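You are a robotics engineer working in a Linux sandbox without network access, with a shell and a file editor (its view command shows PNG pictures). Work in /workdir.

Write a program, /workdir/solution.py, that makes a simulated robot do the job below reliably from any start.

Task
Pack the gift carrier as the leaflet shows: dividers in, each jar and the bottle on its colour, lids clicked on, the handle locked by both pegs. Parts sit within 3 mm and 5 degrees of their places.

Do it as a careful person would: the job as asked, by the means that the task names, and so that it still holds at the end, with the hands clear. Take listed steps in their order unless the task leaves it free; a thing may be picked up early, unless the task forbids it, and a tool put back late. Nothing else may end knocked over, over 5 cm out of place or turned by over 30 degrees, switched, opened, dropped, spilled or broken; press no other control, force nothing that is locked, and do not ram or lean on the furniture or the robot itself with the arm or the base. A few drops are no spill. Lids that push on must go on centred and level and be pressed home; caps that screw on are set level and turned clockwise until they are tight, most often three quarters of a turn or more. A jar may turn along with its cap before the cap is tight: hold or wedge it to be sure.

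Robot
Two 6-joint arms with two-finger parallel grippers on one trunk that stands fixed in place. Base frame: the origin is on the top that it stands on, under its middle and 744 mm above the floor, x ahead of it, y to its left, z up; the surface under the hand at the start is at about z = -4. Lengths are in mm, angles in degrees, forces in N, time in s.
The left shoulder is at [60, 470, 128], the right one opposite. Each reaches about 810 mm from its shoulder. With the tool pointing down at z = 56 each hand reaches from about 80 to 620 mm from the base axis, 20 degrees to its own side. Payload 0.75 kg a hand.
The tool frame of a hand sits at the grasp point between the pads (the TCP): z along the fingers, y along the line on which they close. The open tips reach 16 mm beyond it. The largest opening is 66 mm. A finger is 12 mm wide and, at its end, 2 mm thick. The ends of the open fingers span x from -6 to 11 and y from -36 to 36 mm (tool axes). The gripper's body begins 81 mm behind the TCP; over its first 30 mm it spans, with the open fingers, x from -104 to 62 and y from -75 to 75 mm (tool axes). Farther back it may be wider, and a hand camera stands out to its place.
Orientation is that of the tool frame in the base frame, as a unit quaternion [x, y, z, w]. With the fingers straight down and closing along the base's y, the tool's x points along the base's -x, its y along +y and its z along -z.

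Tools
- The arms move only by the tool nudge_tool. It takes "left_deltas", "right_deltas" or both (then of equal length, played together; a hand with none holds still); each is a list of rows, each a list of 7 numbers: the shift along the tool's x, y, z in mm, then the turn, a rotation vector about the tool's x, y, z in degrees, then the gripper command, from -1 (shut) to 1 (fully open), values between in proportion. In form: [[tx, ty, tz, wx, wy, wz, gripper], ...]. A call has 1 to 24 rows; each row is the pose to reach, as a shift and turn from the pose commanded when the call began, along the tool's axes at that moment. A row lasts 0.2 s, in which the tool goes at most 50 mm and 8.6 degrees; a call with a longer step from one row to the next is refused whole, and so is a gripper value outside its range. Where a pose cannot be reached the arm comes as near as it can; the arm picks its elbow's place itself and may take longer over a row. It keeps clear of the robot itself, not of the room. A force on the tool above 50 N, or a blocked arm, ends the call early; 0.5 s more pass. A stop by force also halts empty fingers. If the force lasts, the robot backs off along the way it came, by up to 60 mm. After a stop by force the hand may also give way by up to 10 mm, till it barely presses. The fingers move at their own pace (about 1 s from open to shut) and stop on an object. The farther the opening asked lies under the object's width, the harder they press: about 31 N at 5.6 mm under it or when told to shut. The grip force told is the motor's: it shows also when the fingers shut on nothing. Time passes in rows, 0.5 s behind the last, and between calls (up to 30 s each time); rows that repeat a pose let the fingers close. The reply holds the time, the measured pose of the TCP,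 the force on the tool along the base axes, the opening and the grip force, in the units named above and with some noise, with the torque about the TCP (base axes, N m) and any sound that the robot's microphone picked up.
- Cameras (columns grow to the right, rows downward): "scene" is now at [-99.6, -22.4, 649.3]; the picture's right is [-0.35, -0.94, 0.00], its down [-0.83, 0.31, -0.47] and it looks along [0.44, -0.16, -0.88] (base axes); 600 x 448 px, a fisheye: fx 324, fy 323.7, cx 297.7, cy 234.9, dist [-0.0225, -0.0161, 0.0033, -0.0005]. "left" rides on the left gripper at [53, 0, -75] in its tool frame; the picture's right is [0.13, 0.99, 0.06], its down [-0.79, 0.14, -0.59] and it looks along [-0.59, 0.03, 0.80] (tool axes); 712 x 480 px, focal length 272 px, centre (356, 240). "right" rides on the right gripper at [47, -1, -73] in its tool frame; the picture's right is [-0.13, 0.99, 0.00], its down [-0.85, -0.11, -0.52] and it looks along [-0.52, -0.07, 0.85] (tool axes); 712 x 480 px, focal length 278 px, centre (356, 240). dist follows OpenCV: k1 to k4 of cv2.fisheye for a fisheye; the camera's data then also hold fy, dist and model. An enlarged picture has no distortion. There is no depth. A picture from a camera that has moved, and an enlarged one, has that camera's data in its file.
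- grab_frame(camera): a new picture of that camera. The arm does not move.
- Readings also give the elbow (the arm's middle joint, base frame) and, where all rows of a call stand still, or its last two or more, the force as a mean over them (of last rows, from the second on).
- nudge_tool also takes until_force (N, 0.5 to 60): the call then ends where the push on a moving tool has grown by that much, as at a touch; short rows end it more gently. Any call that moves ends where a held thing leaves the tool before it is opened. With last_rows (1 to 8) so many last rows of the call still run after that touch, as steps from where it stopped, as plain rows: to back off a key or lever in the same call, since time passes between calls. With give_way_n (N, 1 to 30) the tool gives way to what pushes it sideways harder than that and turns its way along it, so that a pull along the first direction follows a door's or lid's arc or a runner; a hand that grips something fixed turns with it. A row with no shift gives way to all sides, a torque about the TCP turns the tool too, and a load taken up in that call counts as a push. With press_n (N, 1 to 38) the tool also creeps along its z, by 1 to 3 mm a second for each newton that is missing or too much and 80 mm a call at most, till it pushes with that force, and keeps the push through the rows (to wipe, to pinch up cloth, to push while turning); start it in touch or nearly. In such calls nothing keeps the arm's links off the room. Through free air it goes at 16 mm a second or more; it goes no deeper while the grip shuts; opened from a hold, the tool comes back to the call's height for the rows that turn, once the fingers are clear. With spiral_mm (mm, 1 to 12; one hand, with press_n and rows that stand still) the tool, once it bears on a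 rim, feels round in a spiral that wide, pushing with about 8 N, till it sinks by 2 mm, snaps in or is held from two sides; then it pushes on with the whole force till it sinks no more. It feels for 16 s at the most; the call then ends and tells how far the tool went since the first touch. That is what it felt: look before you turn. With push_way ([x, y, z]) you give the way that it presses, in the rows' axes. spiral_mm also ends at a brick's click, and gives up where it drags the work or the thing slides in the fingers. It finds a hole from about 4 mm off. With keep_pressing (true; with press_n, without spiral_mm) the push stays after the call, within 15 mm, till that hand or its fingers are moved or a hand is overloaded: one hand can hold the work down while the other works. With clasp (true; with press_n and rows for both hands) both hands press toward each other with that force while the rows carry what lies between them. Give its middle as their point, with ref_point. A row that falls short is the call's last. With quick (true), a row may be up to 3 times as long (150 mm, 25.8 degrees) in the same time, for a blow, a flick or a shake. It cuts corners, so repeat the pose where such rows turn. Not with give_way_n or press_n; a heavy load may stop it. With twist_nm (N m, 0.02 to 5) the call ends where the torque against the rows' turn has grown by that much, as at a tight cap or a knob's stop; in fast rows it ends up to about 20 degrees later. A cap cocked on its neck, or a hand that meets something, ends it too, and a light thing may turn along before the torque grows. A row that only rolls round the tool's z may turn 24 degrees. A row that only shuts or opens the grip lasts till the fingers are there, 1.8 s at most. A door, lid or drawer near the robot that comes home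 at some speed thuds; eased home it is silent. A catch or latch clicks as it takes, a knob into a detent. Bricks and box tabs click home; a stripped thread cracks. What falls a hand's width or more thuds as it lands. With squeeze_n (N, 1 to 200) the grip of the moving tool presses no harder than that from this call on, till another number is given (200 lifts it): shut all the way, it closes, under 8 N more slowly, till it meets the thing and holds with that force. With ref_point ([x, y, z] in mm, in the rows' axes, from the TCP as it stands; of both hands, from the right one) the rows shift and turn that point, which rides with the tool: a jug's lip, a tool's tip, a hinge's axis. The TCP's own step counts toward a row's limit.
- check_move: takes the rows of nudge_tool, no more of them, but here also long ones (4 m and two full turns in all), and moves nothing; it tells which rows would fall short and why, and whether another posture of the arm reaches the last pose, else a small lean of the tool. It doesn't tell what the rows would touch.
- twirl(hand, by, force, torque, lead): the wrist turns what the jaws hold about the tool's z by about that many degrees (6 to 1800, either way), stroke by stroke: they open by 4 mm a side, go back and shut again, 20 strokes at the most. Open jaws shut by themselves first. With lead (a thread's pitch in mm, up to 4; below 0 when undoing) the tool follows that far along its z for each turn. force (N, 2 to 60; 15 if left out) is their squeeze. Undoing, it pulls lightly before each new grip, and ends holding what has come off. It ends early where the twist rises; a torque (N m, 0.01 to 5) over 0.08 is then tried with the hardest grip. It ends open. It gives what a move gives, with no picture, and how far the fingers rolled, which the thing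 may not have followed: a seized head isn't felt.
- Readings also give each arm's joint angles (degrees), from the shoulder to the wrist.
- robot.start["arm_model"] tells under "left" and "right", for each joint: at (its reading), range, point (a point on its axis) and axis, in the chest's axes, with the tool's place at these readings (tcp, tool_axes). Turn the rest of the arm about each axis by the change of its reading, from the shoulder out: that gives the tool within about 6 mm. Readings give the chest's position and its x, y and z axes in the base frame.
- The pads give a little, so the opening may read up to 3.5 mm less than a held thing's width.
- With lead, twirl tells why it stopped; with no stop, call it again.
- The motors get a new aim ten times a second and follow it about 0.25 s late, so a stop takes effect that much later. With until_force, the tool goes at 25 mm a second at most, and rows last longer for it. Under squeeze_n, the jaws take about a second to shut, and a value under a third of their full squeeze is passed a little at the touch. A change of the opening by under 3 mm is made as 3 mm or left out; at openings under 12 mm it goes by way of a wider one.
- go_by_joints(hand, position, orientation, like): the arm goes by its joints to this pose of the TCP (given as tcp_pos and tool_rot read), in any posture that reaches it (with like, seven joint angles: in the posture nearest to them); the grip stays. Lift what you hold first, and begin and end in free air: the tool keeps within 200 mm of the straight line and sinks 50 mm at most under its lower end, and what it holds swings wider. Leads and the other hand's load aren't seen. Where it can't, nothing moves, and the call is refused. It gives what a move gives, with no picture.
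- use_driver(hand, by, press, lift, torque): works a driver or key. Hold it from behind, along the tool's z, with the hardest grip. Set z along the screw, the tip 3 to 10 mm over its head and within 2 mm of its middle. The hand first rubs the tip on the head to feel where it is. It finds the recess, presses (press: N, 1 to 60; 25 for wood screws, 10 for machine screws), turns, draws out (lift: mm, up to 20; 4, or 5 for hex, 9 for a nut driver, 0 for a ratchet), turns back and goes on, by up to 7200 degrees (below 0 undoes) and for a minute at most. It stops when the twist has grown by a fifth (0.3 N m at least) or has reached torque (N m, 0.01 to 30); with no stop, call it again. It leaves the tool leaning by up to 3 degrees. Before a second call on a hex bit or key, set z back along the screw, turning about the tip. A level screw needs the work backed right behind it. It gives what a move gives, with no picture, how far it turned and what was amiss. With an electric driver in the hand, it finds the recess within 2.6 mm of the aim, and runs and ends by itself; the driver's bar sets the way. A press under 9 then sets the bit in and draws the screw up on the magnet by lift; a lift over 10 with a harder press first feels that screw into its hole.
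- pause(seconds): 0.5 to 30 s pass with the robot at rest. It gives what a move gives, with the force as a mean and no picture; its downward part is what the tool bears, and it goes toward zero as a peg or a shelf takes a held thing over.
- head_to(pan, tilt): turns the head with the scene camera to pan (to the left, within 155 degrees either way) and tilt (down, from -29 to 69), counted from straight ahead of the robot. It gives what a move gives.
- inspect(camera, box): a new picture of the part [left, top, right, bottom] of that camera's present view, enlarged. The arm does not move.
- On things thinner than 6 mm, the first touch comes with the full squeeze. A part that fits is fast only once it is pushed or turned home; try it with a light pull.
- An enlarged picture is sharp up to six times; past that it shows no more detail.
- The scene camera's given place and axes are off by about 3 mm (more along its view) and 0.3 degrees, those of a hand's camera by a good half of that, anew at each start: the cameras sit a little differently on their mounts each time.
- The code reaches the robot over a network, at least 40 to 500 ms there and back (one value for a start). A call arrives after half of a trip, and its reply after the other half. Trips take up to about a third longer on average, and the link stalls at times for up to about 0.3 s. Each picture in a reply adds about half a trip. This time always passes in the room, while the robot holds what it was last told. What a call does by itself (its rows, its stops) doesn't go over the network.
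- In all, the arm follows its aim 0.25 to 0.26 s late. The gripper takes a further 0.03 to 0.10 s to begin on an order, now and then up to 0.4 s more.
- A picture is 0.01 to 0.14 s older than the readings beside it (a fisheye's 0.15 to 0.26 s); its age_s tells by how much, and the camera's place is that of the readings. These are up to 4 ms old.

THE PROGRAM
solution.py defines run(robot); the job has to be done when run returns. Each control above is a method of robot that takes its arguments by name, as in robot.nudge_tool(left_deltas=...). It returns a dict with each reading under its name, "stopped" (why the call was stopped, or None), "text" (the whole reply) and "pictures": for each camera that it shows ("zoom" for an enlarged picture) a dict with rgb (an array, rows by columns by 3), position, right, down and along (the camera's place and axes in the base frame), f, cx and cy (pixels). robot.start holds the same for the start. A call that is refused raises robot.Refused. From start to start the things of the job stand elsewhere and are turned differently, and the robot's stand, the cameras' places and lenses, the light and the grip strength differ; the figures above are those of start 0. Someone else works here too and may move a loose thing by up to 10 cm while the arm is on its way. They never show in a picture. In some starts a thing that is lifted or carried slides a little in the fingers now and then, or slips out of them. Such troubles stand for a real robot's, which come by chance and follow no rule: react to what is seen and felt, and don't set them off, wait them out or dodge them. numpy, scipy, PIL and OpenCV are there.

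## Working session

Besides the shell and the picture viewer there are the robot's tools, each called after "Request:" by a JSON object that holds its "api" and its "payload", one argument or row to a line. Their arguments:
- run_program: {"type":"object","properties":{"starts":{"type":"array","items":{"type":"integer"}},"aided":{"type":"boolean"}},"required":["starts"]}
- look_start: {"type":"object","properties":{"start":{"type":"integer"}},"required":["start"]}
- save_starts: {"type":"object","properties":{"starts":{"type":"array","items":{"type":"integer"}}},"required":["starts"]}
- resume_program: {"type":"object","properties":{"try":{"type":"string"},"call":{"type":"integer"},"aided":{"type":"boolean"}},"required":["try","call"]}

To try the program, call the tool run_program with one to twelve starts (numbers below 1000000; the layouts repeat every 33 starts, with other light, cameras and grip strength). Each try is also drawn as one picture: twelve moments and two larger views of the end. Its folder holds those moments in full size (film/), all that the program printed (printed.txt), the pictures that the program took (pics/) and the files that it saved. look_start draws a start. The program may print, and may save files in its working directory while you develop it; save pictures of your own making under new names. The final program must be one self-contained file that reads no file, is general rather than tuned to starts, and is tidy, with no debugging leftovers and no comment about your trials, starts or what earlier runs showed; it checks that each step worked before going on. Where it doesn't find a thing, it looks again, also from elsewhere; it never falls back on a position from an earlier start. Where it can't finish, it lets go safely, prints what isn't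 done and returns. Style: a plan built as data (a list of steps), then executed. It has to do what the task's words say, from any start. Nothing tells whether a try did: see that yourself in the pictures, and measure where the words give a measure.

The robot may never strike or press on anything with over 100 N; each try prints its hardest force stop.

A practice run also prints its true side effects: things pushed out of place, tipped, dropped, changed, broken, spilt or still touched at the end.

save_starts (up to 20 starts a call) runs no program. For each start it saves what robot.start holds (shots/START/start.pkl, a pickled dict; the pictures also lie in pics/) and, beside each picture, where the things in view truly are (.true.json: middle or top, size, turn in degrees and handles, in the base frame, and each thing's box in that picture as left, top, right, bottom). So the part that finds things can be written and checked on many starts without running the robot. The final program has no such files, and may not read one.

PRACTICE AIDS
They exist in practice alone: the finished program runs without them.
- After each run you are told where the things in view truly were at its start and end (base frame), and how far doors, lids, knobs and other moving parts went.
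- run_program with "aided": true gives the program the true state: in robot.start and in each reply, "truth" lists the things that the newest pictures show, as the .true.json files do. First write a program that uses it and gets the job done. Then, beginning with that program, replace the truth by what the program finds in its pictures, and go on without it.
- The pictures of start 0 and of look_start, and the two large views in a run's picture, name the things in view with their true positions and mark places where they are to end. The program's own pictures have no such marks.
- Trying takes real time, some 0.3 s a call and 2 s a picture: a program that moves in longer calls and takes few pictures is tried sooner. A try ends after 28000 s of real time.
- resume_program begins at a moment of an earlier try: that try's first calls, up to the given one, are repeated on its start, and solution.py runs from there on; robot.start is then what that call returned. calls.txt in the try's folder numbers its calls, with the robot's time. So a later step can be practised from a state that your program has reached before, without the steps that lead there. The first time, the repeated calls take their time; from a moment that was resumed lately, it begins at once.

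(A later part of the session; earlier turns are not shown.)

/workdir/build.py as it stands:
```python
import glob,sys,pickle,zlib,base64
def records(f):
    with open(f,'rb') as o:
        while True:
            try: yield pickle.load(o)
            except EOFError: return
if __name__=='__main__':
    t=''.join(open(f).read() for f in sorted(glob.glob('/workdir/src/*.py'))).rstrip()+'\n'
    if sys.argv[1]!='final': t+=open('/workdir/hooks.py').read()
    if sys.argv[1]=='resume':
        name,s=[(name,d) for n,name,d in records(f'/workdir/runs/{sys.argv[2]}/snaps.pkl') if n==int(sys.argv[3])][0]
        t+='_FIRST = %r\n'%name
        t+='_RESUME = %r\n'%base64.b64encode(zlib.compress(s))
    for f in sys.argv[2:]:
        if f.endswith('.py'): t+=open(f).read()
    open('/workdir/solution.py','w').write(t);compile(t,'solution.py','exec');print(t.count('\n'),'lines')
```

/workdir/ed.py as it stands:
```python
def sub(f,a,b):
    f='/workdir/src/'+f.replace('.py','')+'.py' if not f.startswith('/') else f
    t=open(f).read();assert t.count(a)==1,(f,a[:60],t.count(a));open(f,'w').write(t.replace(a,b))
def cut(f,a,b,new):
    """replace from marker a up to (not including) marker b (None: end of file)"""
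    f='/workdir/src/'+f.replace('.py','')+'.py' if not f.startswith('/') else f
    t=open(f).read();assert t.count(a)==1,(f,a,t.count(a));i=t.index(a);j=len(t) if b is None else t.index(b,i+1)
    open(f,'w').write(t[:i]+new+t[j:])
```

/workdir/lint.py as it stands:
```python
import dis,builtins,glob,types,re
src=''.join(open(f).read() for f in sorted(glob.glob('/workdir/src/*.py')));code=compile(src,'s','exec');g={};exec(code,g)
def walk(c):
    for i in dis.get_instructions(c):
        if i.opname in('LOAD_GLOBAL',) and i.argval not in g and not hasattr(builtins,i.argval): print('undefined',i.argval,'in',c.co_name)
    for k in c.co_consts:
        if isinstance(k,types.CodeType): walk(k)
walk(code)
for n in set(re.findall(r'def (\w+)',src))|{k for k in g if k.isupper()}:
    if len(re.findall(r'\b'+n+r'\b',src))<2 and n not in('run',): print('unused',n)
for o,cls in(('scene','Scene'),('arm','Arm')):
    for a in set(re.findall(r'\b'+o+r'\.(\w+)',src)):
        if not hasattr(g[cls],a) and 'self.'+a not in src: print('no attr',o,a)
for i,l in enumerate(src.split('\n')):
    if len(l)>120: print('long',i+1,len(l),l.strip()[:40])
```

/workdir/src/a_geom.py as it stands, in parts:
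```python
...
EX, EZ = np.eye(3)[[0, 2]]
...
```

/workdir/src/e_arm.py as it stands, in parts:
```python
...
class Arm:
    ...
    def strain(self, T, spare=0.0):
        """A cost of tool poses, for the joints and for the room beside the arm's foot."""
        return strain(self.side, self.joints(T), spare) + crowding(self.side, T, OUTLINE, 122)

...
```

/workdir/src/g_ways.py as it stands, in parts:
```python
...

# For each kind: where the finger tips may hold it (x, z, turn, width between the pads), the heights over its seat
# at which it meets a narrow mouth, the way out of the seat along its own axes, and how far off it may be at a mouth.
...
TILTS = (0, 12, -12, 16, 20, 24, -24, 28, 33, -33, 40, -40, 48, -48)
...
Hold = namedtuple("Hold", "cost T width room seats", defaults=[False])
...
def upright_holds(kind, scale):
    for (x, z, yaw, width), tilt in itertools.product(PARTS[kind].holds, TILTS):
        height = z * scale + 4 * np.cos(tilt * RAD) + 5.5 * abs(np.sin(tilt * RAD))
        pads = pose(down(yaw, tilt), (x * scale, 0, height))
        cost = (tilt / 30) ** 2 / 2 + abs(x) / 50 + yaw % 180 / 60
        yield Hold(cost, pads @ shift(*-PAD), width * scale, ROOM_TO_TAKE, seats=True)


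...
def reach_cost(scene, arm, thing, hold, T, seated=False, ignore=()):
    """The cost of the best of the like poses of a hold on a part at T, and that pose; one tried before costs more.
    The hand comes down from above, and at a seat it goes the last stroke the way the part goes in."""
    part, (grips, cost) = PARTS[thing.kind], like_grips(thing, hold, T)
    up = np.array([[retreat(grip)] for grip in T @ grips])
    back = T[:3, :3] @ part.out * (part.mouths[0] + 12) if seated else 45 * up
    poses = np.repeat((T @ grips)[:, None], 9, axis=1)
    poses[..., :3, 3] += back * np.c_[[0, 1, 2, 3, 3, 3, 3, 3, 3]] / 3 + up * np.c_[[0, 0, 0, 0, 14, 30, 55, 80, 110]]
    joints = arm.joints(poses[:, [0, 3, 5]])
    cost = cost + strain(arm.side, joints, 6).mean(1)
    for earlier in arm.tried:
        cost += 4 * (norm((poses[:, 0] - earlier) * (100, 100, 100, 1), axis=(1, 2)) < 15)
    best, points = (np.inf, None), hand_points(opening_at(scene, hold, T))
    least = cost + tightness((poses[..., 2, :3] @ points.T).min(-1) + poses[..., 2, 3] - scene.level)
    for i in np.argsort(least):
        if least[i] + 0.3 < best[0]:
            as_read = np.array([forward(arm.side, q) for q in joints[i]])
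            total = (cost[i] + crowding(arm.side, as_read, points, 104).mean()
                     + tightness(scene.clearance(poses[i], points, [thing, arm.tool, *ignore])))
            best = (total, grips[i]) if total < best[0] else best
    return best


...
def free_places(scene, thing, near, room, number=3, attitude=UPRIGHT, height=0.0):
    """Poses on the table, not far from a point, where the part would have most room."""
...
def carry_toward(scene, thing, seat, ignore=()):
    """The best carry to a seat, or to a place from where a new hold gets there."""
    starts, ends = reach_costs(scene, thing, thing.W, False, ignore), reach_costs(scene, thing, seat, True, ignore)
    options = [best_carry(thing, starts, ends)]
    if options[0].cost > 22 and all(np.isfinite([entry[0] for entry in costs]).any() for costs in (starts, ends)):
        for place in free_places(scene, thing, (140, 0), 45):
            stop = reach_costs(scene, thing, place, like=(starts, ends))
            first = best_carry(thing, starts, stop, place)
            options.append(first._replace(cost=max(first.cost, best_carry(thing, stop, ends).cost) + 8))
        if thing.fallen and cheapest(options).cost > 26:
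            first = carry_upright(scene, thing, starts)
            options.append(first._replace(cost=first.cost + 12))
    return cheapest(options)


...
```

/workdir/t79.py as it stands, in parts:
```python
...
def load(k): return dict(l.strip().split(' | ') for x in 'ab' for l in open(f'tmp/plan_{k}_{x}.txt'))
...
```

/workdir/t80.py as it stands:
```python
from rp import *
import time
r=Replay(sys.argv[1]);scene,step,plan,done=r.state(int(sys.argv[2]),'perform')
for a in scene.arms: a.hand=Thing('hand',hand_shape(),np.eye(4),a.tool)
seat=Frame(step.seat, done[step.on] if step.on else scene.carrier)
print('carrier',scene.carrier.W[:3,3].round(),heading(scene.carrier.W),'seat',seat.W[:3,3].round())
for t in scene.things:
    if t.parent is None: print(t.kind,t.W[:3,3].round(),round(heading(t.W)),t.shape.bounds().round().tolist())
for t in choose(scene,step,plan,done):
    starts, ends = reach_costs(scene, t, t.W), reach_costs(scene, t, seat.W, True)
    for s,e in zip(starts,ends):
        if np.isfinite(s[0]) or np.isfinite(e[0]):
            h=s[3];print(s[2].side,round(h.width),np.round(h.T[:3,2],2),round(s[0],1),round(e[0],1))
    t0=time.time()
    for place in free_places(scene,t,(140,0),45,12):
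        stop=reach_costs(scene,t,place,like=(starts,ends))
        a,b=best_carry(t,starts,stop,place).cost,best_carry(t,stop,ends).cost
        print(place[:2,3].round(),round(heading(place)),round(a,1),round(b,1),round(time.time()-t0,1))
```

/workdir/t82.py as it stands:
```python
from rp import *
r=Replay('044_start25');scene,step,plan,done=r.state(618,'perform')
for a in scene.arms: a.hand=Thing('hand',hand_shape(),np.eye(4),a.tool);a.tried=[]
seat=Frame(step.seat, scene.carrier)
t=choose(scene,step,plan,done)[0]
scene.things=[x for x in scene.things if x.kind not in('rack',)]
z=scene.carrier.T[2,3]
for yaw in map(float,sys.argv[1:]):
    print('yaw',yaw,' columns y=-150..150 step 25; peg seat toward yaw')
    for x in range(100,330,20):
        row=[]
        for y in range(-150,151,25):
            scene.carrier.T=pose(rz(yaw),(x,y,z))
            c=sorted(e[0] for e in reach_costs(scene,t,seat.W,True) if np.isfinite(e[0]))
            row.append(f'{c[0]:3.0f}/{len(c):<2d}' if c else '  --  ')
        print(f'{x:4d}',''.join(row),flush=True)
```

```bash
cd /workdir && cat > e74.py <<'EOF'
from ed import *
sub('g_ways','cost = cost + strain(arm.side, joints, 6).mean(1)','cost = cost + strain(arm.side, joints, (6, 6, 1.5)).mean(1)')
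sub('g_ways','free_places(scene, thing, (140, 0), 45):','free_places(scene, thing, (140, 0), 45, 10):')
EOF
python3 e74.py && python3 build.py dev && (./py t82.py 100 > tmp/m2.txt & ./py t82.py 110 > tmp/m3.txt; wait); cat tmp/m2.txt tmp/m3.txt; cat py; cat src/e_arm.py
```

```text
2538 lines
yaw 100.0  columns y=-150..150 step 25; peg seat toward yaw
 100   --    --    --    6/1   5/4   5/4   5/4   5/4   5/2   --    --    --    --  
 120   --    --   13/1   5/4   5/4   5/4   5/4   5/4   5/2   --    --    --    --  
 140   6/6   5/5   5/5   5/4   5/4   5/4   5/4   5/4   5/2   --    --    --    --  
 160   4/6   4/5   4/5   5/4   5/4   5/4   5/4   5/4   5/3   8/1   --    --    --  
 180   4/11  4/9   4/7   5/4   5/4   5/4   5/4   5/4   5/4   5/2   --    --    --  
 200   4/11  4/9   4/7   5/5   5/4   5/4   5/4   5/4   5/4   5/3   8/1   --    --  
 220   4/10  4/8   4/6   5/5   5/5   5/4   5/4   5/4   5/4   5/5   5/3   8/1   --  
 240   4/10  4/8   4/6   5/5   5/5   5/5   5/5   5/5   5/5   5/5   5/6   5/6   5/6 
 260   4/12  4/8   4/6   5/5   5/5   5/5   5/5   5/5   5/7   5/7   5/7   5/7   5/8 
 280   4/11  4/9   5/6   5/5   5/5   5/6   5/7   5/7   5/7   5/7   5/7   5/7   5/9 
 300   4/11  5/8   5/7   5/7   5/7   5/7   5/7   5/7   5/7   5/7   5/7   5/9   5/9 
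 320   5/10  5/8   5/7   5/7   5/9   5/8   5/7   5/7   5/8   5/8   5/9   5/9   5/9 
yaw 110.0  columns y=-150..150 step 25; peg seat toward yaw
 100   --    --    --    --    5/5   5/7   5/7   5/7   5/3   8/1   --    --    --  
 120   --    --    --    --    5/3   5/5   5/5   5/5   5/3   --    --    --    --  
 140   --    --    --    8/3   5/5   5/5   5/5   5/4   5/3   --    --    --    --  
 160   --    --    6/8   5/6   5/5   5/4   5/4   5/4   5/3   8/1   --    --    --  
 180   5/13  5/10  5/8   5/6   5/4   5/4   5/4   5/4   5/3   8/1   --    --    --  
 200   4/12  4/10  4/8   5/6   5/4   5/4   5/4   5/4   5/4   5/2   --    --    --  
 220   4/12  4/10  4/8   4/6   5/4   5/4   5/4   5/4   5/4   5/3   8/1   --    --  
 240   4/12  4/10  4/7   4/5   5/4   5/4   5/4   5/4   5/4   5/4   5/2   --    --  
 260   4/12  4/9   4/7   4/5   5/4   5/4   5/4   5/4   5/4   5/4   5/4   5/3   8/1 
 280   4/12  4/9   4/7   4/5   4/4   5/4   5/4   5/4   5/4   5/4   5/4   5/5   5/6 
 300   4/12  4/8   4/6   4/5   4/5   5/4   5/4   5/4   5/4   5/5   5/5   5/6   5/6 
 320   4/11  4/8   4/6   4/5   4/5   5/5   5/5   5/5   5/5   5/5   5/6   5/7   5/7 
#!/bin/bash
PYTHONPATH=/workdir:$PYTHONPATH exec python3 "$@"
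# ---------------------------------------------------------------- moving a soft arm

OPEN = 66.0
STIFFNESS = np.array([85, 265, 240, 57, 110, 25]) * RAD


class Setback(Exception):
    """Something did not go as planned; the step may be tried again."""


class Arm:
    """One arm. Its motors rest off their aims by a sag and a friction play, which are learnt as it
    moves; its readings are off by errors that are found from the hand camera's pictures."""

    def __init__(self, robot, side):
        self.robot, self.side = robot, side
        self.home = pose(down(-100 * SIDES[side], 38), (310, 325 if side == "left" else -370, 320))
        self.offsets, self.footing, self.fix = np.zeros(6), np.eye(4), np.eye(4)
        self.tool = Frame(np.eye(4))
        self.pads = Frame(shift(*PAD), self.tool)
        self.hand = Thing("hand", hand_shape(), np.eye(4), self.tool)
        self.held, self.hold, self.opening, self.sounds = None, None, OPEN, ""
        self.pushing, self.tried = np.zeros(6), []
        self.play, self.doubt = np.zeros(12), spread(*[0.15] * 6, *[0.06] * 6)
        self.read(robot.start)
        self.aim = self.tool.T.copy()
        self.lens = robot.start["pictures"][side]
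        self.told_mount = inv(self.aim) @ camera_pose(self.lens)
        self.camera = Frame(self.told_mount.copy(), self.tool)

    def read(self, reply):
        self.gap = reply[self.side + "_finger_gap"]
        self.sounds += str(reply.get("heard") or "")
        turn = Rotation.from_quat(reply[self.side + "_tool_rot"]).as_matrix()
        self.stand_at(pose(turn, reply[self.side + "_tcp_pos"]))

    def stand_at(self, reading):
        self.q = inverse(self.side, reading)
        self.tool.T = self.fix @ self.model(self.q)

    def model(self, q):
        return self.footing @ forward(self.side, q + self.offsets)

    def keep_fix(self):
        """Take the tool's frame, as pictures have just placed it, as right for this neighbourhood."""
        self.fix = rigid(self.tool.T @ inv(self.model(self.q)))

    def drop_fix(self):
        self.fix, self.tool.T = np.eye(4), self.model(self.q)

    def joints(self, T):
        return inverse(self.side, inv(self.fix @ self.footing) @ T) - self.offsets

    def strain(self, T, spare=0.0):
        """A cost of tool poses, for the joints and for the room beside the arm's foot."""
        return strain(self.side, self.joints(T), spare) + crowding(self.side, T, OUTLINE, 122)

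    def lag(self, q, ways):
        """How far the aims lie from the joints when these last moved in the given ways."""
        load = gravity(self.side, q)
        sag = -load * (0, 0.17, 0.1, 0.8, 0.6, 0)
        friction = np.array([0.15, 0.15 + 0.1 * abs(load[1]), 0.1 + 0.08 * abs(load[2]), 0.1, 0.14, 0.15])
        return sag + self.play[:6] + ways * (friction + self.play[6:])

    def learn(self, ways):
        moved = np.eye(6)[abs(ways) == 1]
        H = np.hstack([moved, moved * ways])
        back = moved @ inv(jacobian(self.side, self.q))
        noise = back @ spread(0.3, 0.3, 0.3, 0.15, 0.15, 0.15) @ back.T + 0.04 ** 2 * np.eye(len(H))
        gain = self.doubt @ H.T @ inv(H @ self.doubt @ H.T + noise)
        surprise = inverse(self.side, self.aim) - self.q - self.lag(self.q, ways)
        self.play += gain @ moved @ np.clip(surprise, -0.6, 0.6)
        self.doubt -= gain @ H @ self.doubt

    def send(self, aims):
        """Command these poses, one a row."""
        rows = [T for A, B in zip([self.aim, *aims], aims) for T in straight(A, B, 48, 8.3)]
        for first in range(0, len(rows), 24):
            part = rows[first:first + 24]
            deltas = [[*between(self.aim, T).tolist(), 2 * self.opening / OPEN - 1] for T in part]
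            self.order(self.robot.nudge_tool, part[-1], **{self.side + "_deltas": deltas})

    def order(self, control, aim, **arguments):
        """Make a call that moves the arm, and keep track of the pose that it commands."""
        try:
            reply = control(**arguments)
        except self.robot.Refused as refusal:
            raise Setback(f"the {self.side} arm refused a move: {refusal}") from refusal
        self.read(reply)
        self.aim = rigid(aim)
        if reply["stopped"]:
            self.aim = forward(self.side, self.q)
            raise Setback(f"the {self.side} arm was stopped: {reply['stopped']}")
        if "out of reach" in reply["text"]:
            self.aim = forward(self.side, self.q + self.lag(self.q, 0))
            raise Setback(f"the {self.side} arm fell short of a pose")

    def move(self, poses, push=(0, 0, 0), free=True):
        """Lead the tool through these poses, and end with a push (N) on what it touches."""
        path = self.joints(np.array(poses))
        ways = np.clip(np.diff([self.q, *path], axis=0) * len(path) / 0.06, -1, 1)
        torque = 1e-3 * jacobian(self.side, path[-1])[:3].T @ push / RAD
        beyond = np.linspace(self.pushing, torque / STIFFNESS, len(path) + 1)[1:]
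        self.pushing = beyond[-1]
        far = min(norm(poses[-1][:3, 3] - self.tool.T[:3, 3]) + 3 * abs(path[-1] - self.q).max(), 250)
        self.doubt += spread(*[0.02 + 0.0005 * far] * 6, *[0.008] * 6)
        self.send([forward(self.side, q + self.lag(q, way) + more) for q, way, more in zip(path, ways, beyond)])
        if free:
            self.learn(ways[-1])

    def glide(self, T, step=6.0, free=True):
        self.move(straight(self.tool.T, T, step, 2.5), free=free)

    def settle(self, T, within, step=6.0, tries=4):
        """Glide to a pose and correct till the tool is that near it, sideways."""
        for _ in range(tries):
            self.glide(T, step)
            miss, turn = self.tool.T[:3, 3] - T[:3, 3], rotvec(self.tool.T @ inv(T))
            if norm(miss) > 9:
                raise Setback(f"something holds the {self.side} hand back")
            if norm([*miss * (1, 1, 0.5), *turn * (0.5, 0.5, 1)]) < within:
                break

    def lower(self, T):
        """Sink to a pose in short strokes, or till something bears the hand up."""
        for stage in straight(self.tool.T, T, 10):
            self.glide(stage, 2, free=False)
            if self.tool.T[2, 3] > stage[2, 3] + 5:
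                break
        self.relax()

    def relax(self):
        """Stay, and push on nothing."""
        self.move([self.tool.T] * 2, free=False)

    def fingers(self, opening):
        self.opening = float(np.clip(opening, 0, OPEN))
        self.send([self.aim] * 2)
        self.doubt += spread(0, 0.08, 0.06, 0.05, 0.08, 0, *[0] * 6)

    def go_home_by_joints(self):
        """A move to a pose given outright, after which the commanded pose is known exactly."""
        mirror = np.tile((-SIDES[self.side], 1), 3)
        self.order(self.robot.go_by_joints, self.home, hand=self.side, position=self.home[:3, 3].tolist(),
                   orientation=Rotation.from_matrix(self.home[:3, :3]).as_quat().tolist(),
                   like=np.insert(mirror * inverse(self.side, self.home), 2, 0).tolist())

    def parked(self):
        return norm(between(self.home, self.tool.T)) < 40

    def points(self):
        """Points on the hand and on what it holds, along the tool's axes."""
        points = [hand_points(max(self.gap, self.opening))]
        if self.held:
            points.append(apply(inv(self.tool.T) @ self.held.W, self.held.shape.points[::2]))
        return np.vstack(points)

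    def blocks(self):
        """Convex blocks, in the world, that cover the arm."""
        _, points, _ = linkage(self.side, self.q + self.offsets)
        cube = patch(*[(-34, 34)] * 3)
        limbs = [np.vstack([cube + points[i], cube + points[i + 1]]) for i in (1, 2)]
        return [apply(self.tool.T, block) for block in hand_blocks(self.gap)] + limbs

    def view(self):
        picture = self.robot.grab_frame(camera=self.side)["pictures"][self.side]
        self.stand_at(camera_pose(picture) @ inv(self.told_mount))
        view = View(picture, self.camera)
        view.cover(self.blocks()[:2], 5)
        return view
```

```bash
cd /workdir && python3 - <<'EOF'
import json,glob,os
for s in (0,33,66,1,34,2,35,68):
    d=json.load(open(f'shots/{s}/pics/000_scene.true.json'))
    print(s,[(t['name'],t['centre'],t['yaw'],t['size'][0]) for t in d['things'] if 'carrier' in t['name'] or 'peg' in t['name']])
EOF
grep -n "def peg_shape" -A14 src/b_shapes.py; grep -l "carrier is not where\|carrier was moved" runs/*/printed.txt | tr '\n' ' '
```

```text
0 [('gift carrier', [211.0, -16.0, 17.0], -93.0, 233.0), ('locking peg', [133.0, 255.0, 4.0], 108.0, 38.0), ('locking peg', [365.0, 312.0, 4.0], 64.0, 38.0)]
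33 [('gift carrier', [211.0, -16.0, 17.0], -93.0, 233.0), ('locking peg', [133.0, 255.0, 4.0], 108.0, 38.0), ('locking peg', [365.0, 312.0, 4.0], 64.0, 38.0)]
66 [('gift carrier', [211.0, -16.0, 17.0], -93.0, 233.0), ('locking peg', [133.0, 255.0, 4.0], 108.0, 38.0), ('locking peg', [365.0, 312.0, 4.0], 64.0, 38.0)]
1 [('gift carrier', [297.0, 101.0, 15.0], 87.0, 233.0), ('locking peg', [150.0, 329.0, 1.0], 84.0, 38.0), ('locking peg', [96.0, -224.0, 1.0], 13.0, 38.0)]
34 [('gift carrier', [297.0, 101.0, 15.0], 87.0, 233.0), ('locking peg', [150.0, 329.0, 1.0], 84.0, 38.0), ('locking peg', [96.0, -224.0, 1.0], 13.0, 38.0)]
2 [('gift carrier', [204.0, -13.0, 20.0], -90.0, 252.0), ('locking peg', [8.0, -148.0, 5.0], -156.0, 41.0), ('locking peg', [287.0, 309.0, 5.0], 84.0, 41.0)]
35 [('gift carrier', [204.0, -13.0, 20.0], -90.0, 252.0), ('locking peg', [8.0, -148.0, 5.0], -156.0, 41.0), ('locking peg', [287.0, 309.0, 5.0], 84.0, 41.0)]
68 [('gift carrier', [204.0, -13.0, 20.0], -90.0, 252.0), ('locking peg', [8.0, -148.0, 5.0], -156.0, 41.0), ('locking peg', [287.0, 309.0, 5.0], 84.0, 41.0)]
260:def peg_shape():
261-    s = Shape(2.5)
262-    s.prism([(-19.5, 0.4), (-2.5, 0.4), (-2.5, 15.6), (-19.5, 15.6)], 7.6)
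263-    for a, b in SQUARE:
264-        s.line((-2.5, 3.55 * a, 8 + 3.55 * b), (15.6, 3.55 * a, 8 + 3.55 * b))
265-        s.line((15.6, 3.55 * a, 8 + 3.55 * b), (18.9, 1.9 * a, 8 + 1.9 * b))
266-    s.hole(18.9, 8, 1.9)
267-    s.box(-19.5, -2.5, -7.6, 7.6, 0.4, 15.6)
268-    s.box(-3, 15.6, -3.55, 3.55, 4.45, 11.55)
269-    s.box(15, 18.9, -1.9, 1.9, 6.1, 9.9)
270-    s.paint = patch((-15, -11, -7), (-4, 0, 4), (0.4, 15.6))
271-    return s
272-
273-
274-def leaflet_shape():
runs/028_start42/printed.txt runs/036_start42/printed.txt runs/043_start25/printed.txt 
```

```bash
cd /workdir && cat > e75.py <<'EOF'
from ed import *
cut('g_ways','# For each kind: where the finger tips','TILTS = ','''# For each kind: where the finger tips may hold it (x, z, turn, width between the pads, cost), the heights over its
# seat at which it meets a narrow mouth, the way out of the seat along its own axes, and its play at a mouth.
Part = namedtuple("Part", "holds mouths out play")
PARTS = {
    "long divider": Part([(x, 18, 0, 8, abs(x) / 50) for x in (0, -12, 12)], [34], EZ, 0.5),
    "short divider": Part([(x, 18, 0, 8, abs(x) / 50) for x in (-20, 20, -32, 32)], [34, 16.6], EZ, 0.5),
    "jar": Part([(0, 37.5, 0, 44, 0)], [34], EZ, 2.0),
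    "bottle": Part([(0, 44, 0, 44, 0)], [34], EZ, 2.0),
    "lid": Part([(0, 4, 0, 45, 0)], [11.5], EZ, 0.6),
    "handle": Part([(x, 113, 0, 24, abs(x) / 50) for x in (0, -30, 30)], [36], EZ, 0.6),
    "peg": Part([(-11, 3, 0, 16, 0.2), (-11, 3, 180, 16, 0.2), (-14, 3, 0, 16, 3), (-14, 3, 180, 16, 3),
                 (0, 3, 90, 38.5, 1.5), (0, 3, 270, 38.5, 1.5)], [20.6], -EX, 0.8),
}
''')
sub('g_ways','''    for (x, z, yaw, width), tilt in itertools.product(PARTS[kind].holds, TILTS):''','''    for (x, z, yaw, width, cost), tilt in itertools.product(PARTS[kind].holds, TILTS):''')
sub('g_ways','''        cost = (tilt / 30) ** 2 / 2 + abs(x) / 50 + yaw % 180 / 60
        yield Hold(cost, pads''','''        yield Hold(cost + (tilt / 30) ** 2 / 2, pads''')
EOF
python3 e75.py && sed -n 1,36p src/g_ways.py && python3 build.py dev && (./py t82.py 100 > tmp/m2.txt & ./py t80.py 044_start25 618 | head -30 > tmp/m3.txt; wait); cat tmp/m2.txt tmp/m3.txt; ./py t66.py 044_start25 618 | head -5;  ./py t66.py 044_start23 612 | head -5; cat runs/036_start42/printed.txt
```

```text
# ---------------------------------------------------------------- choosing holds and ways

# For each kind: where the finger tips may hold it (x, z, turn, width between the pads, cost), the heights over its
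# seat at which it meets a narrow mouth, the way out of the seat along its own axes, and its play at a mouth.
Part = namedtuple("Part", "holds mouths out play")
PARTS = {
    "long divider": Part([(x, 18, 0, 8, abs(x) / 50) for x in (0, -12, 12)], [34], EZ, 0.5),
    "short divider": Part([(x, 18, 0, 8, abs(x) / 50) for x in (-20, 20, -32, 32)], [34, 16.6], EZ, 0.5),
    "jar": Part([(0, 37.5, 0, 44, 0)], [34], EZ, 2.0),
    "bottle": Part([(0, 44, 0, 44, 0)], [34], EZ, 2.0),
    "lid": Part([(0, 4, 0, 45, 0)], [11.5], EZ, 0.6),
    "handle": Part([(x, 113, 0, 24, abs(x) / 50) for x in (0, -30, 30)], [36], EZ, 0.6),
    "peg": Part([(-11, 3, 0, 16, 0.2), (-11, 3, 180, 16, 0.2), (-14, 3, 0, 16, 3), (-14, 3, 180, 16, 3),
                 (0, 3, 90, 38.5, 1.5), (0, 3, 270, 38.5, 1.5)], [20.6], -EX, 0.8),
}
TILTS = (0, 12, -12, 16, 20, 24, -24, 28, 33, -33, 40, -40, 48, -48)
TIP = PAD + 4 * EZ
ROOM_TO_TAKE, ROOM_TO_LEAVE, ROOM_IN_NOTCH = 12.0, 7.0, 5.0
MEETING_HEIGHT = 170.0

# A hold: the tool's pose in the part's frame, the width between the pads, how much wider they may open,
# and whether the part can be seated with it.
Hold = namedtuple("Hold", "cost T width room seats", defaults=[False])
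# A carry: the like poses of a hold in which a thing is taken and is left, and where it is left.
Carry = namedtuple("Carry", "cost arm thing hold taken left place")


def upright_holds(kind, scale):
    for (x, z, yaw, width, cost), tilt in itertools.product(PARTS[kind].holds, TILTS):
        height = z * scale + 4 * np.cos(tilt * RAD) + 5.5 * abs(np.sin(tilt * RAD))
        pads = pose(down(yaw, tilt), (x * scale, 0, height))
        yield Hold(cost + (tilt / 30) ** 2 / 2, pads @ shift(*-PAD), width * scale, ROOM_TO_TAKE, seats=True)


def rescue_holds(kind, scale):
    """Holds for a fallen part: slanting ones, with which a quarter turn round the pads stands it up,
2538 lines
yaw 100.0  columns y=-150..150 step 25; peg seat toward yaw
 100   --    --    --    5/2   5/8   5/8   5/8   5/8   5/3   --    --    --    --  
 120   --    --   11/3   5/8   5/8   5/8   5/8   5/8   5/4   --    --    --    --  
 140   6/11  5/10  5/10  5/8   5/8   5/8   5/8   5/8   5/4   --    --    --    --  
 160   4/11  4/10  4/11  4/8   5/8   5/8   5/8   5/8   5/6   6/2   --    --    --  
 180   4/21  4/18  4/14  4/8   5/8   5/8   5/8   5/8   5/8   5/3   --    --    --  
 200   4/21  4/17  4/13  4/9   5/8   5/8   5/8   5/8   5/8   5/6   6/2   --    --  
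 220   4/20  4/16  4/12  4/10  5/9   5/8   5/8   5/8   5/8   5/10  5/6   6/2   --  
 240   4/20  4/16  4/12  4/10  5/10  5/10  5/10  5/10  5/10  5/11  5/12  5/12  5/12
 260   4/23  4/15  4/11  4/10  5/10  5/10  5/10  5/10  5/14  5/14  5/14  5/14  5/17
 280   4/22  4/18  4/12  4/10  5/10  5/12  5/14  5/14  5/14  5/14  5/14  5/14  5/18
 300   4/21  4/16  4/14  5/14  5/14  5/14  5/14  5/14  5/14  5/14  5/14  5/18  5/18
 320   4/20  4/16  5/14  5/14  5/18  5/16  5/14  5/14  5/16  5/16  5/18  5/18  5/18
carrier [173.00  80.00  -7.00] 97.50399957175595 seat [ 158.00  189.00   13.00]
stand [ 0.00  0.00  0.00] 0 [[-240.0, -560.0, -10.0], [150.0, 560.0, 500.0]]
carrier [173.00  80.00  -7.00] 98 [[-112.0, -61.0, 0.0], [112.0, 61.0, 41.0]]
leaflet [442.00 -29.00  -7.00] 1 [[1.0, -227.0, 0.0], [324.0, 227.0, 281.0]]
peg [-41.00 333.00  -8.00] -105 [[-18.0, -7.0, 0.0], [18.0, 7.0, 15.0]]
rack [197.00 304.00  -7.00] 78 [[-28.0, -54.0, 0.0], [28.0, 54.0, 16.0]]
left 15 [ 0.21  0.00 -0.98] inf 8.0
left 15 [-0.21  0.00 -0.98] 17.2 inf
left 15 [-0.41  0.00 -0.91] 5.5 inf
left 15 [-0.54  0.00 -0.84] 4.5 inf
left 15 [-0.64  0.00 -0.77] 4.8 inf
left 15 [-0.41  0.00 -0.91] 14.6 inf
left 15 [-0.47  0.00 -0.88] 12.0 inf
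left 15 [-0.54  0.00 -0.84] 10.6 inf
left 15 [-0.64  0.00 -0.77] 10.0 inf
left 15 [ 0.21  0.00 -0.98] inf 6.4
left 15 [-0.41  0.00 -0.91] 8.9 inf
left 15 [-0.54  0.00 -0.84] 7.3 inf
left 15 [-0.64  0.00 -0.77] 7.6 inf
left 15 [-0.41  0.00 -0.91] 18.7 inf
left 15 [-0.47  0.00 -0.88] 15.6 inf
left 15 [-0.54  0.00 -0.84] 14.0 inf
left 15 [-0.64  0.00 -0.77] 12.9 inf
[120.00 -90.00] 0 22.3 12.7 0.3
[120.00 -90.00] 45 inf inf 0.4
[120.00 -90.00] 90 inf inf 0.4
[120.00 -90.00] 135 23.7 inf 0.5
[120.00 -90.00] 180 10.3 inf 0.5
[120.00 -90.00] -135 inf inf 0.6
[120.00 -90.00] -90 inf inf 0.6
left peg@[-41, 333, -8] cost 20.0 tilt 33 [300.0, 150.0] q[-118, 7, 137, -7, 69, -9]
Tue Jan  5 15:15:19 2027    tmp/prof

         2779839 function calls (2743647 primitive calls) in 4.352 seconds

right peg@[127, -352, -9] cost 40.4 tilt 40 [150.0, 0.0] q[79, 7, 143, -16, 72, -10]
Tue Jan  5 15:15:26 2027    tmp/prof

         3627124 function calls (3578706 primitive calls) in 7.076 seconds

RELEASE long divider [340, 265, 57]
long divider: released
long divider: the left arm was stopped: stopped in row 5 (left hand): the held thing left the tool; the commanded pose is now the measured one
long divider: the carrier is not where it was seen
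RELEASE jar [441, -328, 86]
jar 3: released
jar 3: the jar is not where it was seen
jar 3: the jar is not where it was seen
jar 3: the jar is not where it was seen
jar 3: the jar is not where it was seen
jar 3: the right arm fell short of a pose
RELEASE bottle [276, 43, 68]
bottle: released
lid 3: the lid does not go in
lid 3: the lid does not go in
lid 3: the lid does not go in
lid 3: the lid does not go in
lid 3: the lid does not go in
lid 3: the lid does not go in
lid 3: the lid does not go in
lid 3: the lid does not go in
Not done: lid 3, lid 4, lid 5, check of the cells, handle, peg 1, peg 2, last check
calls 1618 cpu 149
```

```bash
cd /workdir && python3 build.py dev && ./py lint.py
```

```text
2538 lines
```

Request:
{"api": "run_program", "payload": {
  "starts": [56,58,23,25],
  "aided": true
}}

```text
start 56: the program ran to its end; ended at 1165 s after 709 calls; force stops 0; side effects: none; picture: runs/046_start56/film.png
truly, at the start (base frame, mm): gift carrier middle [283.0, 40.0, 13.0], turned -93.0 degrees; long divider middle [349.0, 275.0, 12.0], turned -65.0 degrees; short divider middle [313.0, 258.0, 12.0], turned 116.0 degrees; short divider middle [278.0, 241.0, 12.0], turned 116.0 degrees; star anise jar middle [493.0, -294.0, 22.0], turned -120.0 degrees; cinnamon jar middle [374.0, -216.0, 22.0], turned -100.0 degrees; cardamom jar middle [431.0, -291.0, 22.0], turned -138.0 degrees; clove jar middle [426.0, -161.0, 22.0], turned -142.0 degrees; coriander jar middle [250.0, -283.0, 22.0], turned -127.0 degrees; fish sauce bottle middle [330.0, -155.0, 38.0], turned -100.0 degrees; carrying handle middle [447.0, 208.0, 53.0], turned -88.0 degrees; locking peg middle [119.0, -355.0, -1.0], turned -68.0 degrees; locking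 peg middle [279.0, 388.0, -1.0], turned 72.0 degrees; jar lid middle [213.0, -134.0, -1.0], turned -79.0 degrees; jar lid middle [162.0, -163.0, -1.0], turned -76.0 degrees; jar lid middle [117.0, 321.0, -1.0], turned 102.0 degrees
truly, at the end (base frame, mm): gift carrier middle [283.0, 40.0, 13.0], turned -93.0 degrees; long divider middle [283.0, 40.0, 18.0], turned -93.0 degrees; short divider middle [282.0, 10.0, 18.0], turned 177.0 degrees; short divider middle [285.0, 69.0, 18.0], turned 177.0 degrees; star anise jar middle [255.0, 101.0, 32.0], turned -85.0 degrees; cinnamon jar middle [254.0, 41.0, 32.0], turned -95.0 degrees; cardamom jar middle [250.0, -17.0, 32.0], turned -117.0 degrees; clove jar middle [315.0, 98.0, 32.0], turned 178.0 degrees; coriander jar middle [310.0, -20.0, 32.0], turned -129.0 degrees; fish sauce bottle middle [312.0, 38.0, 47.0], turned -103.0 degrees; carrying handle middle [282.0, 41.0, 61.0], turned -93.0 degrees; locking peg middle [119.0, -355.0, -1.0], turned -68.0 degrees; locking peg middle [276.0, -76.0, 18.0], turned -93.0 degrees; jar lid middle [250.0, -17.0, 59.0], turned -82.0 degrees; jar lid middle [254.0, 41.0, 59.0], turned -109.0 degrees; jar lid middle [315.0, 98.0, 59.0], turned 100.0 degrees
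peg 2: the right arm fell short of a pose
peg 2: the right arm fell short of a pose
peg 2: the right arm fell short of a pose
peg 2: the right arm fell short of a pose
peg 2: the right arm fell short of a pose
peg 2: the right arm fell short of a pose
peg 2: the right arm was stopped: stopped in row 20 (right hand): the arm was blocked (arm near the robot's body); the commanded pose is now the measured one
peg 2: the right arm fell short of a pose
Not done: peg 2, last check
calls 709 cpu 138

start 58: the program ran to its end; ended at 947 s after 677 calls; force stops 0; side effects: none; picture: runs/046_start58/film.png
truly, at the start (base frame, mm): gift carrier middle [173.0, 80.0, 13.0], turned -82.0 degrees; long divider middle [233.0, 296.0, 12.0], turned 79.0 degrees; short divider middle [196.0, 303.0, 12.0], turned 79.0 degrees; short divider middle [135.0, 311.0, 9.0], turned 80.0 degrees; star anise jar middle [255.0, -173.0, 22.0], turned -63.0 degrees; cinnamon jar middle [205.0, -370.0, 22.0], turned -77.0 degrees; clove jar middle [255.0, -112.0, 22.0], turned -104.0 degrees; cardamom jar middle [240.0, -306.0, 22.0], turned -112.0 degrees; coriander jar middle [327.0, -251.0, 22.0], turned -75.0 degrees; fish sauce bottle middle [395.0, -182.0, 37.0], turned -121.0 degrees; carrying handle middle [306.0, 194.0, 52.0], turned -94.0 degrees; locking peg middle [-42.0, 332.0, 0.0], turned 75.0 degrees; locking peg middle [344.0, 409.0, 0.0], turned 89.0 degrees; jar lid middle [72.0, -101.0, 0.0], turned -44.0 degrees; jar lid middle [62.0, -257.0, 0.0], turned -127.0 degrees; jar lid middle [16.0, -303.0, 0.0], turned 0.0 degrees
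truly, at the end (base frame, mm): gift carrier middle [174.0, 74.0, 13.0], turned -83.0 degrees; long divider middle [174.0, 75.0, 18.0], turned 97.0 degrees; short divider middle [178.0, 46.0, 18.0], turned -173.0 degrees; short divider middle [171.0, 102.0, 18.0], turned 7.0 degrees; star anise jar middle [139.0, 128.0, 31.0], turned -48.0 degrees; cinnamon jar middle [146.0, 69.0, 31.0], turned -145.0 degrees; clove jar middle [154.0, 14.0, 31.0], turned -112.0 degrees; cardamom jar middle [194.0, 134.0, 31.0], turned -60.0 degrees; coriander jar middle [210.0, 22.0, 31.0], turned -61.0 degrees; fish sauce bottle middle [202.0, 78.0, 46.0], turned -113.0 degrees; carrying handle middle [174.0, 75.0, 60.0], turned -83.0 degrees; locking peg middle [159.0, 187.0, 18.0], turned 97.0 degrees; locking peg middle [189.0, -36.0, 19.0], turned -83.0 degrees; jar lid middle [154.0, 14.0, 58.0], turned -83.0 degrees; jar lid middle [210.0, 22.0, 58.0], turned -165.0 degrees; jar lid middle [194.0, 134.0, 58.0], turned -158.0 degrees
lid 3: jar 3 is 2.7 mm and 0.0 degrees off its place
The carrier is packed and its handle is locked.
calls 677 cpu 118

start 23: the program ran to its end; ended at 921 s after 667 calls; force stops 0; side effects: none; picture: runs/046_start23/film.png
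truly, at the start (base frame, mm): gift carrier middle [283.0, 41.0, 13.0], turned -93.0 degrees; long divider middle [349.0, 275.0, 12.0], turned -65.0 degrees; short divider middle [313.0, 258.0, 12.0], turned 116.0 degrees; short divider middle [278.0, 241.0, 12.0], turned 116.0 degrees; star anise jar middle [493.0, -294.0, 22.0], turned -120.0 degrees; cinnamon jar middle [374.0, -216.0, 22.0], turned -100.0 degrees; cardamom jar middle [431.0, -291.0, 22.0], turned -138.0 degrees; clove jar middle [426.0, -161.0, 22.0], turned -142.0 degrees; coriander jar middle [250.0, -283.0, 22.0], turned -127.0 degrees; fish sauce bottle middle [330.0, -155.0, 38.0], turned -100.0 degrees; carrying handle middle [447.0, 208.0, 53.0], turned -87.0 degrees; locking peg middle [119.0, -354.0, -1.0], turned -68.0 degrees; locking peg middle [279.0, 388.0, -1.0], turned 72.0 degrees; jar lid middle [213.0, -134.0, -1.0], turned -79.0 degrees; jar lid middle [162.0, -163.0, -1.0], turned -76.0 degrees; jar lid middle [117.0, 321.0, -1.0], turned 103.0 degrees
truly, at the end (base frame, mm): gift carrier middle [283.0, 40.0, 13.0], turned -93.0 degrees; long divider middle [283.0, 40.0, 18.0], turned -93.0 degrees; short divider middle [281.0, 10.0, 18.0], turned 177.0 degrees; short divider middle [285.0, 69.0, 18.0], turned 177.0 degrees; star anise jar middle [257.0, 101.0, 32.0], turned -70.0 degrees; cinnamon jar middle [254.0, 42.0, 32.0], turned -94.0 degrees; cardamom jar middle [251.0, -17.0, 32.0], turned -117.0 degrees; clove jar middle [315.0, 98.0, 32.0], turned 177.0 degrees; coriander jar middle [310.0, -19.0, 32.0], turned -122.0 degrees; fish sauce bottle middle [312.0, 40.0, 47.0], turned -103.0 degrees; carrying handle middle [283.0, 40.0, 61.0], turned -93.0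 degrees; locking peg middle [119.0, -354.0, -1.0], turned -68.0 degrees; locking peg middle [277.0, -76.0, 18.0], turned -93.0 degrees; jar lid middle [251.0, -17.0, 59.0], turned -82.0 degrees; jar lid middle [254.0, 42.0, 59.0], turned -106.0 degrees; jar lid middle [315.0, 98.0, 59.0], turned -40.0 degrees
peg 2: the right arm fell short of a pose
peg 2: the right arm fell short of a pose
peg 2: the right arm fell short of a pose
peg 2: the right arm fell short of a pose
peg 2: the right arm fell short of a pose
peg 2: the right arm fell short of a pose
peg 2: the right arm was stopped: stopped in row 20 (right hand): the arm was blocked (arm near the robot's body); the commanded pose is now the measured one
peg 2: the right arm fell short of a pose
Not done: peg 2, last check
calls 667 cpu 136

start 25: the program ran to its end; ended at 1104 s after 686 calls; force stops 0; side effects: none; picture: runs/046_start25/film.png
truly, at the start (base frame, mm): gift carrier middle [173.0, 80.0, 13.0], turned -82.0 degrees; long divider middle [233.0, 296.0, 12.0], turned 79.0 degrees; short divider middle [196.0, 304.0, 12.0], turned 79.0 degrees; short divider middle [135.0, 311.0, 9.0], turned 80.0 degrees; star anise jar middle [255.0, -173.0, 22.0], turned -63.0 degrees; cinnamon jar middle [205.0, -370.0, 22.0], turned -77.0 degrees; clove jar middle [255.0, -112.0, 22.0], turned -104.0 degrees; cardamom jar middle [240.0, -306.0, 22.0], turned -112.0 degrees; coriander jar middle [327.0, -251.0, 22.0], turned -75.0 degrees; fish sauce bottle middle [395.0, -182.0, 37.0], turned -121.0 degrees; carrying handle middle [306.0, 194.0, 52.0], turned -94.0 degrees; locking peg middle [-43.0, 332.0, 0.0], turned 75.0 degrees; locking peg middle [343.0, 409.0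, 0.0], turned 89.0 degrees; jar lid middle [72.0, -101.0, 0.0], turned -44.0 degrees; jar lid middle [62.0, -257.0, 0.0], turned -127.0 degrees; jar lid middle [16.0, -303.0, 0.0], turned 0.0 degrees
truly, at the end (base frame, mm): gift carrier middle [173.0, 80.0, 13.0], turned -82.0 degrees; long divider middle [173.0, 80.0, 18.0], turned -82.0 degrees; short divider middle [169.0, 107.0, 18.0], turned 8.0 degrees; short divider middle [176.0, 52.0, 18.0], turned 8.0 degrees; star anise jar middle [137.0, 134.0, 31.0], turned -40.0 degrees; cinnamon jar middle [144.0, 75.0, 31.0], turned -142.0 degrees; clove jar middle [152.0, 19.0, 31.0], turned -112.0 degrees; cardamom jar middle [193.0, 138.0, 31.0], turned -59.0 degrees; coriander jar middle [208.0, 27.0, 31.0], turned -60.0 degrees; fish sauce bottle middle [201.0, 83.0, 46.0], turned -114.0 degrees; carrying handle middle [173.0, 79.0, 60.0], turned -82.0 degrees; locking peg middle [158.0, 191.0, 19.0], turned 98.0 degrees; locking peg middle [188.0, -31.0, 19.0], turned -82.0 degrees; jar lid middle [152.0, 19.0, 58.0], turned -82.0 degrees; jar lid middle [208.0, 27.0, 58.0], turned -165.0 degrees; jar lid middle [193.0, 138.0, 58.0], turned -158.0 degrees
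The carrier is packed and its handle is locked.
calls 686 cpu 115
```

```bash
cd /workdir && python3 chk.py 046_start58 046_start25; grep -n "peg 2\|perform" runs/046_start23/log.txt | tail -20 | cut -c1-200; cat lg.py
```

```text
046_start58 div 0.3 0.5 0.9 end j0.6 j1.8 j0.5 j1.0 b0.7 j0.8 h0.6 p0.5 p1.8/5 | true jars 1.2 2.0 1.1 0.7 0.7 0.5 tilts p5 p4 snaps 5 watches 40
046_start25 div 0.4 0.5 0.4 end j1.2 j0.6 j1.8 j0.4 j1.4 b0.9 h0.4 p0.6 p0.5/4 | true jars 1.9 1.6 1.4 1.8 1.0 0.8 tilts p4 p4 snaps 5 watches 38
476: 181   253  >perform jar 2
522: 208   285  >perform jar 3
564: 235   317  >perform jar 4
608: 259   347  >perform jar 5
659: 292   383  >perform bottle
708: 322   420  >perform lid 1
762: 359   462  >perform lid 2
813: 393   505  >perform lid 3
868: 432   555  >perform lid 4
922: 470   603  >perform lid 5
1002: 509   654  >perform handle
1048: 538   684  >perform peg 1
1129: 594   785  >perform peg 2
1140: 605   803  >perform peg 2
1150: 615   821  >perform peg 2
1160: 625   837  >perform peg 2
1170: 635   855  >perform peg 2
1180: 645   872  >perform peg 2
1190: 655   890  >perform peg 2
1203: 665   906  >perform peg 2
import sys,re
# lg.py run from to [exclude-regex] [width]
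r=sys.argv[1];a=int(sys.argv[2]);b=int(sys.argv[3]);ex=sys.argv[4] if len(sys.argv)>4 else 'zzzz';w=int(sys.argv[5]) if len(sys.argv)>5 else 200
for l in open(f'runs/{r}/log.txt'):
    m=re.match(r' *(\d+) +(\d+) +(.*)',l)
    if not m or not a<=int(m[1])<=b or 'joints allow' in l or re.search(ex,m[3]): continue
    t=re.sub(r' +',' ',m[3]).replace('[ ','[').replace(', ',',')
    if t.startswith(('mv','rel')): t=re.sub(r'-?\d+\.\d\d',lambda x:'%.1f'%float(x[0]),t)
    t=re.sub(r'(?<![\d.])-?0\.0+(?!\d)','0',t);t=re.sub(r'(?<![\d])0\.','.',t)
    print(m[1],t[:w])
```

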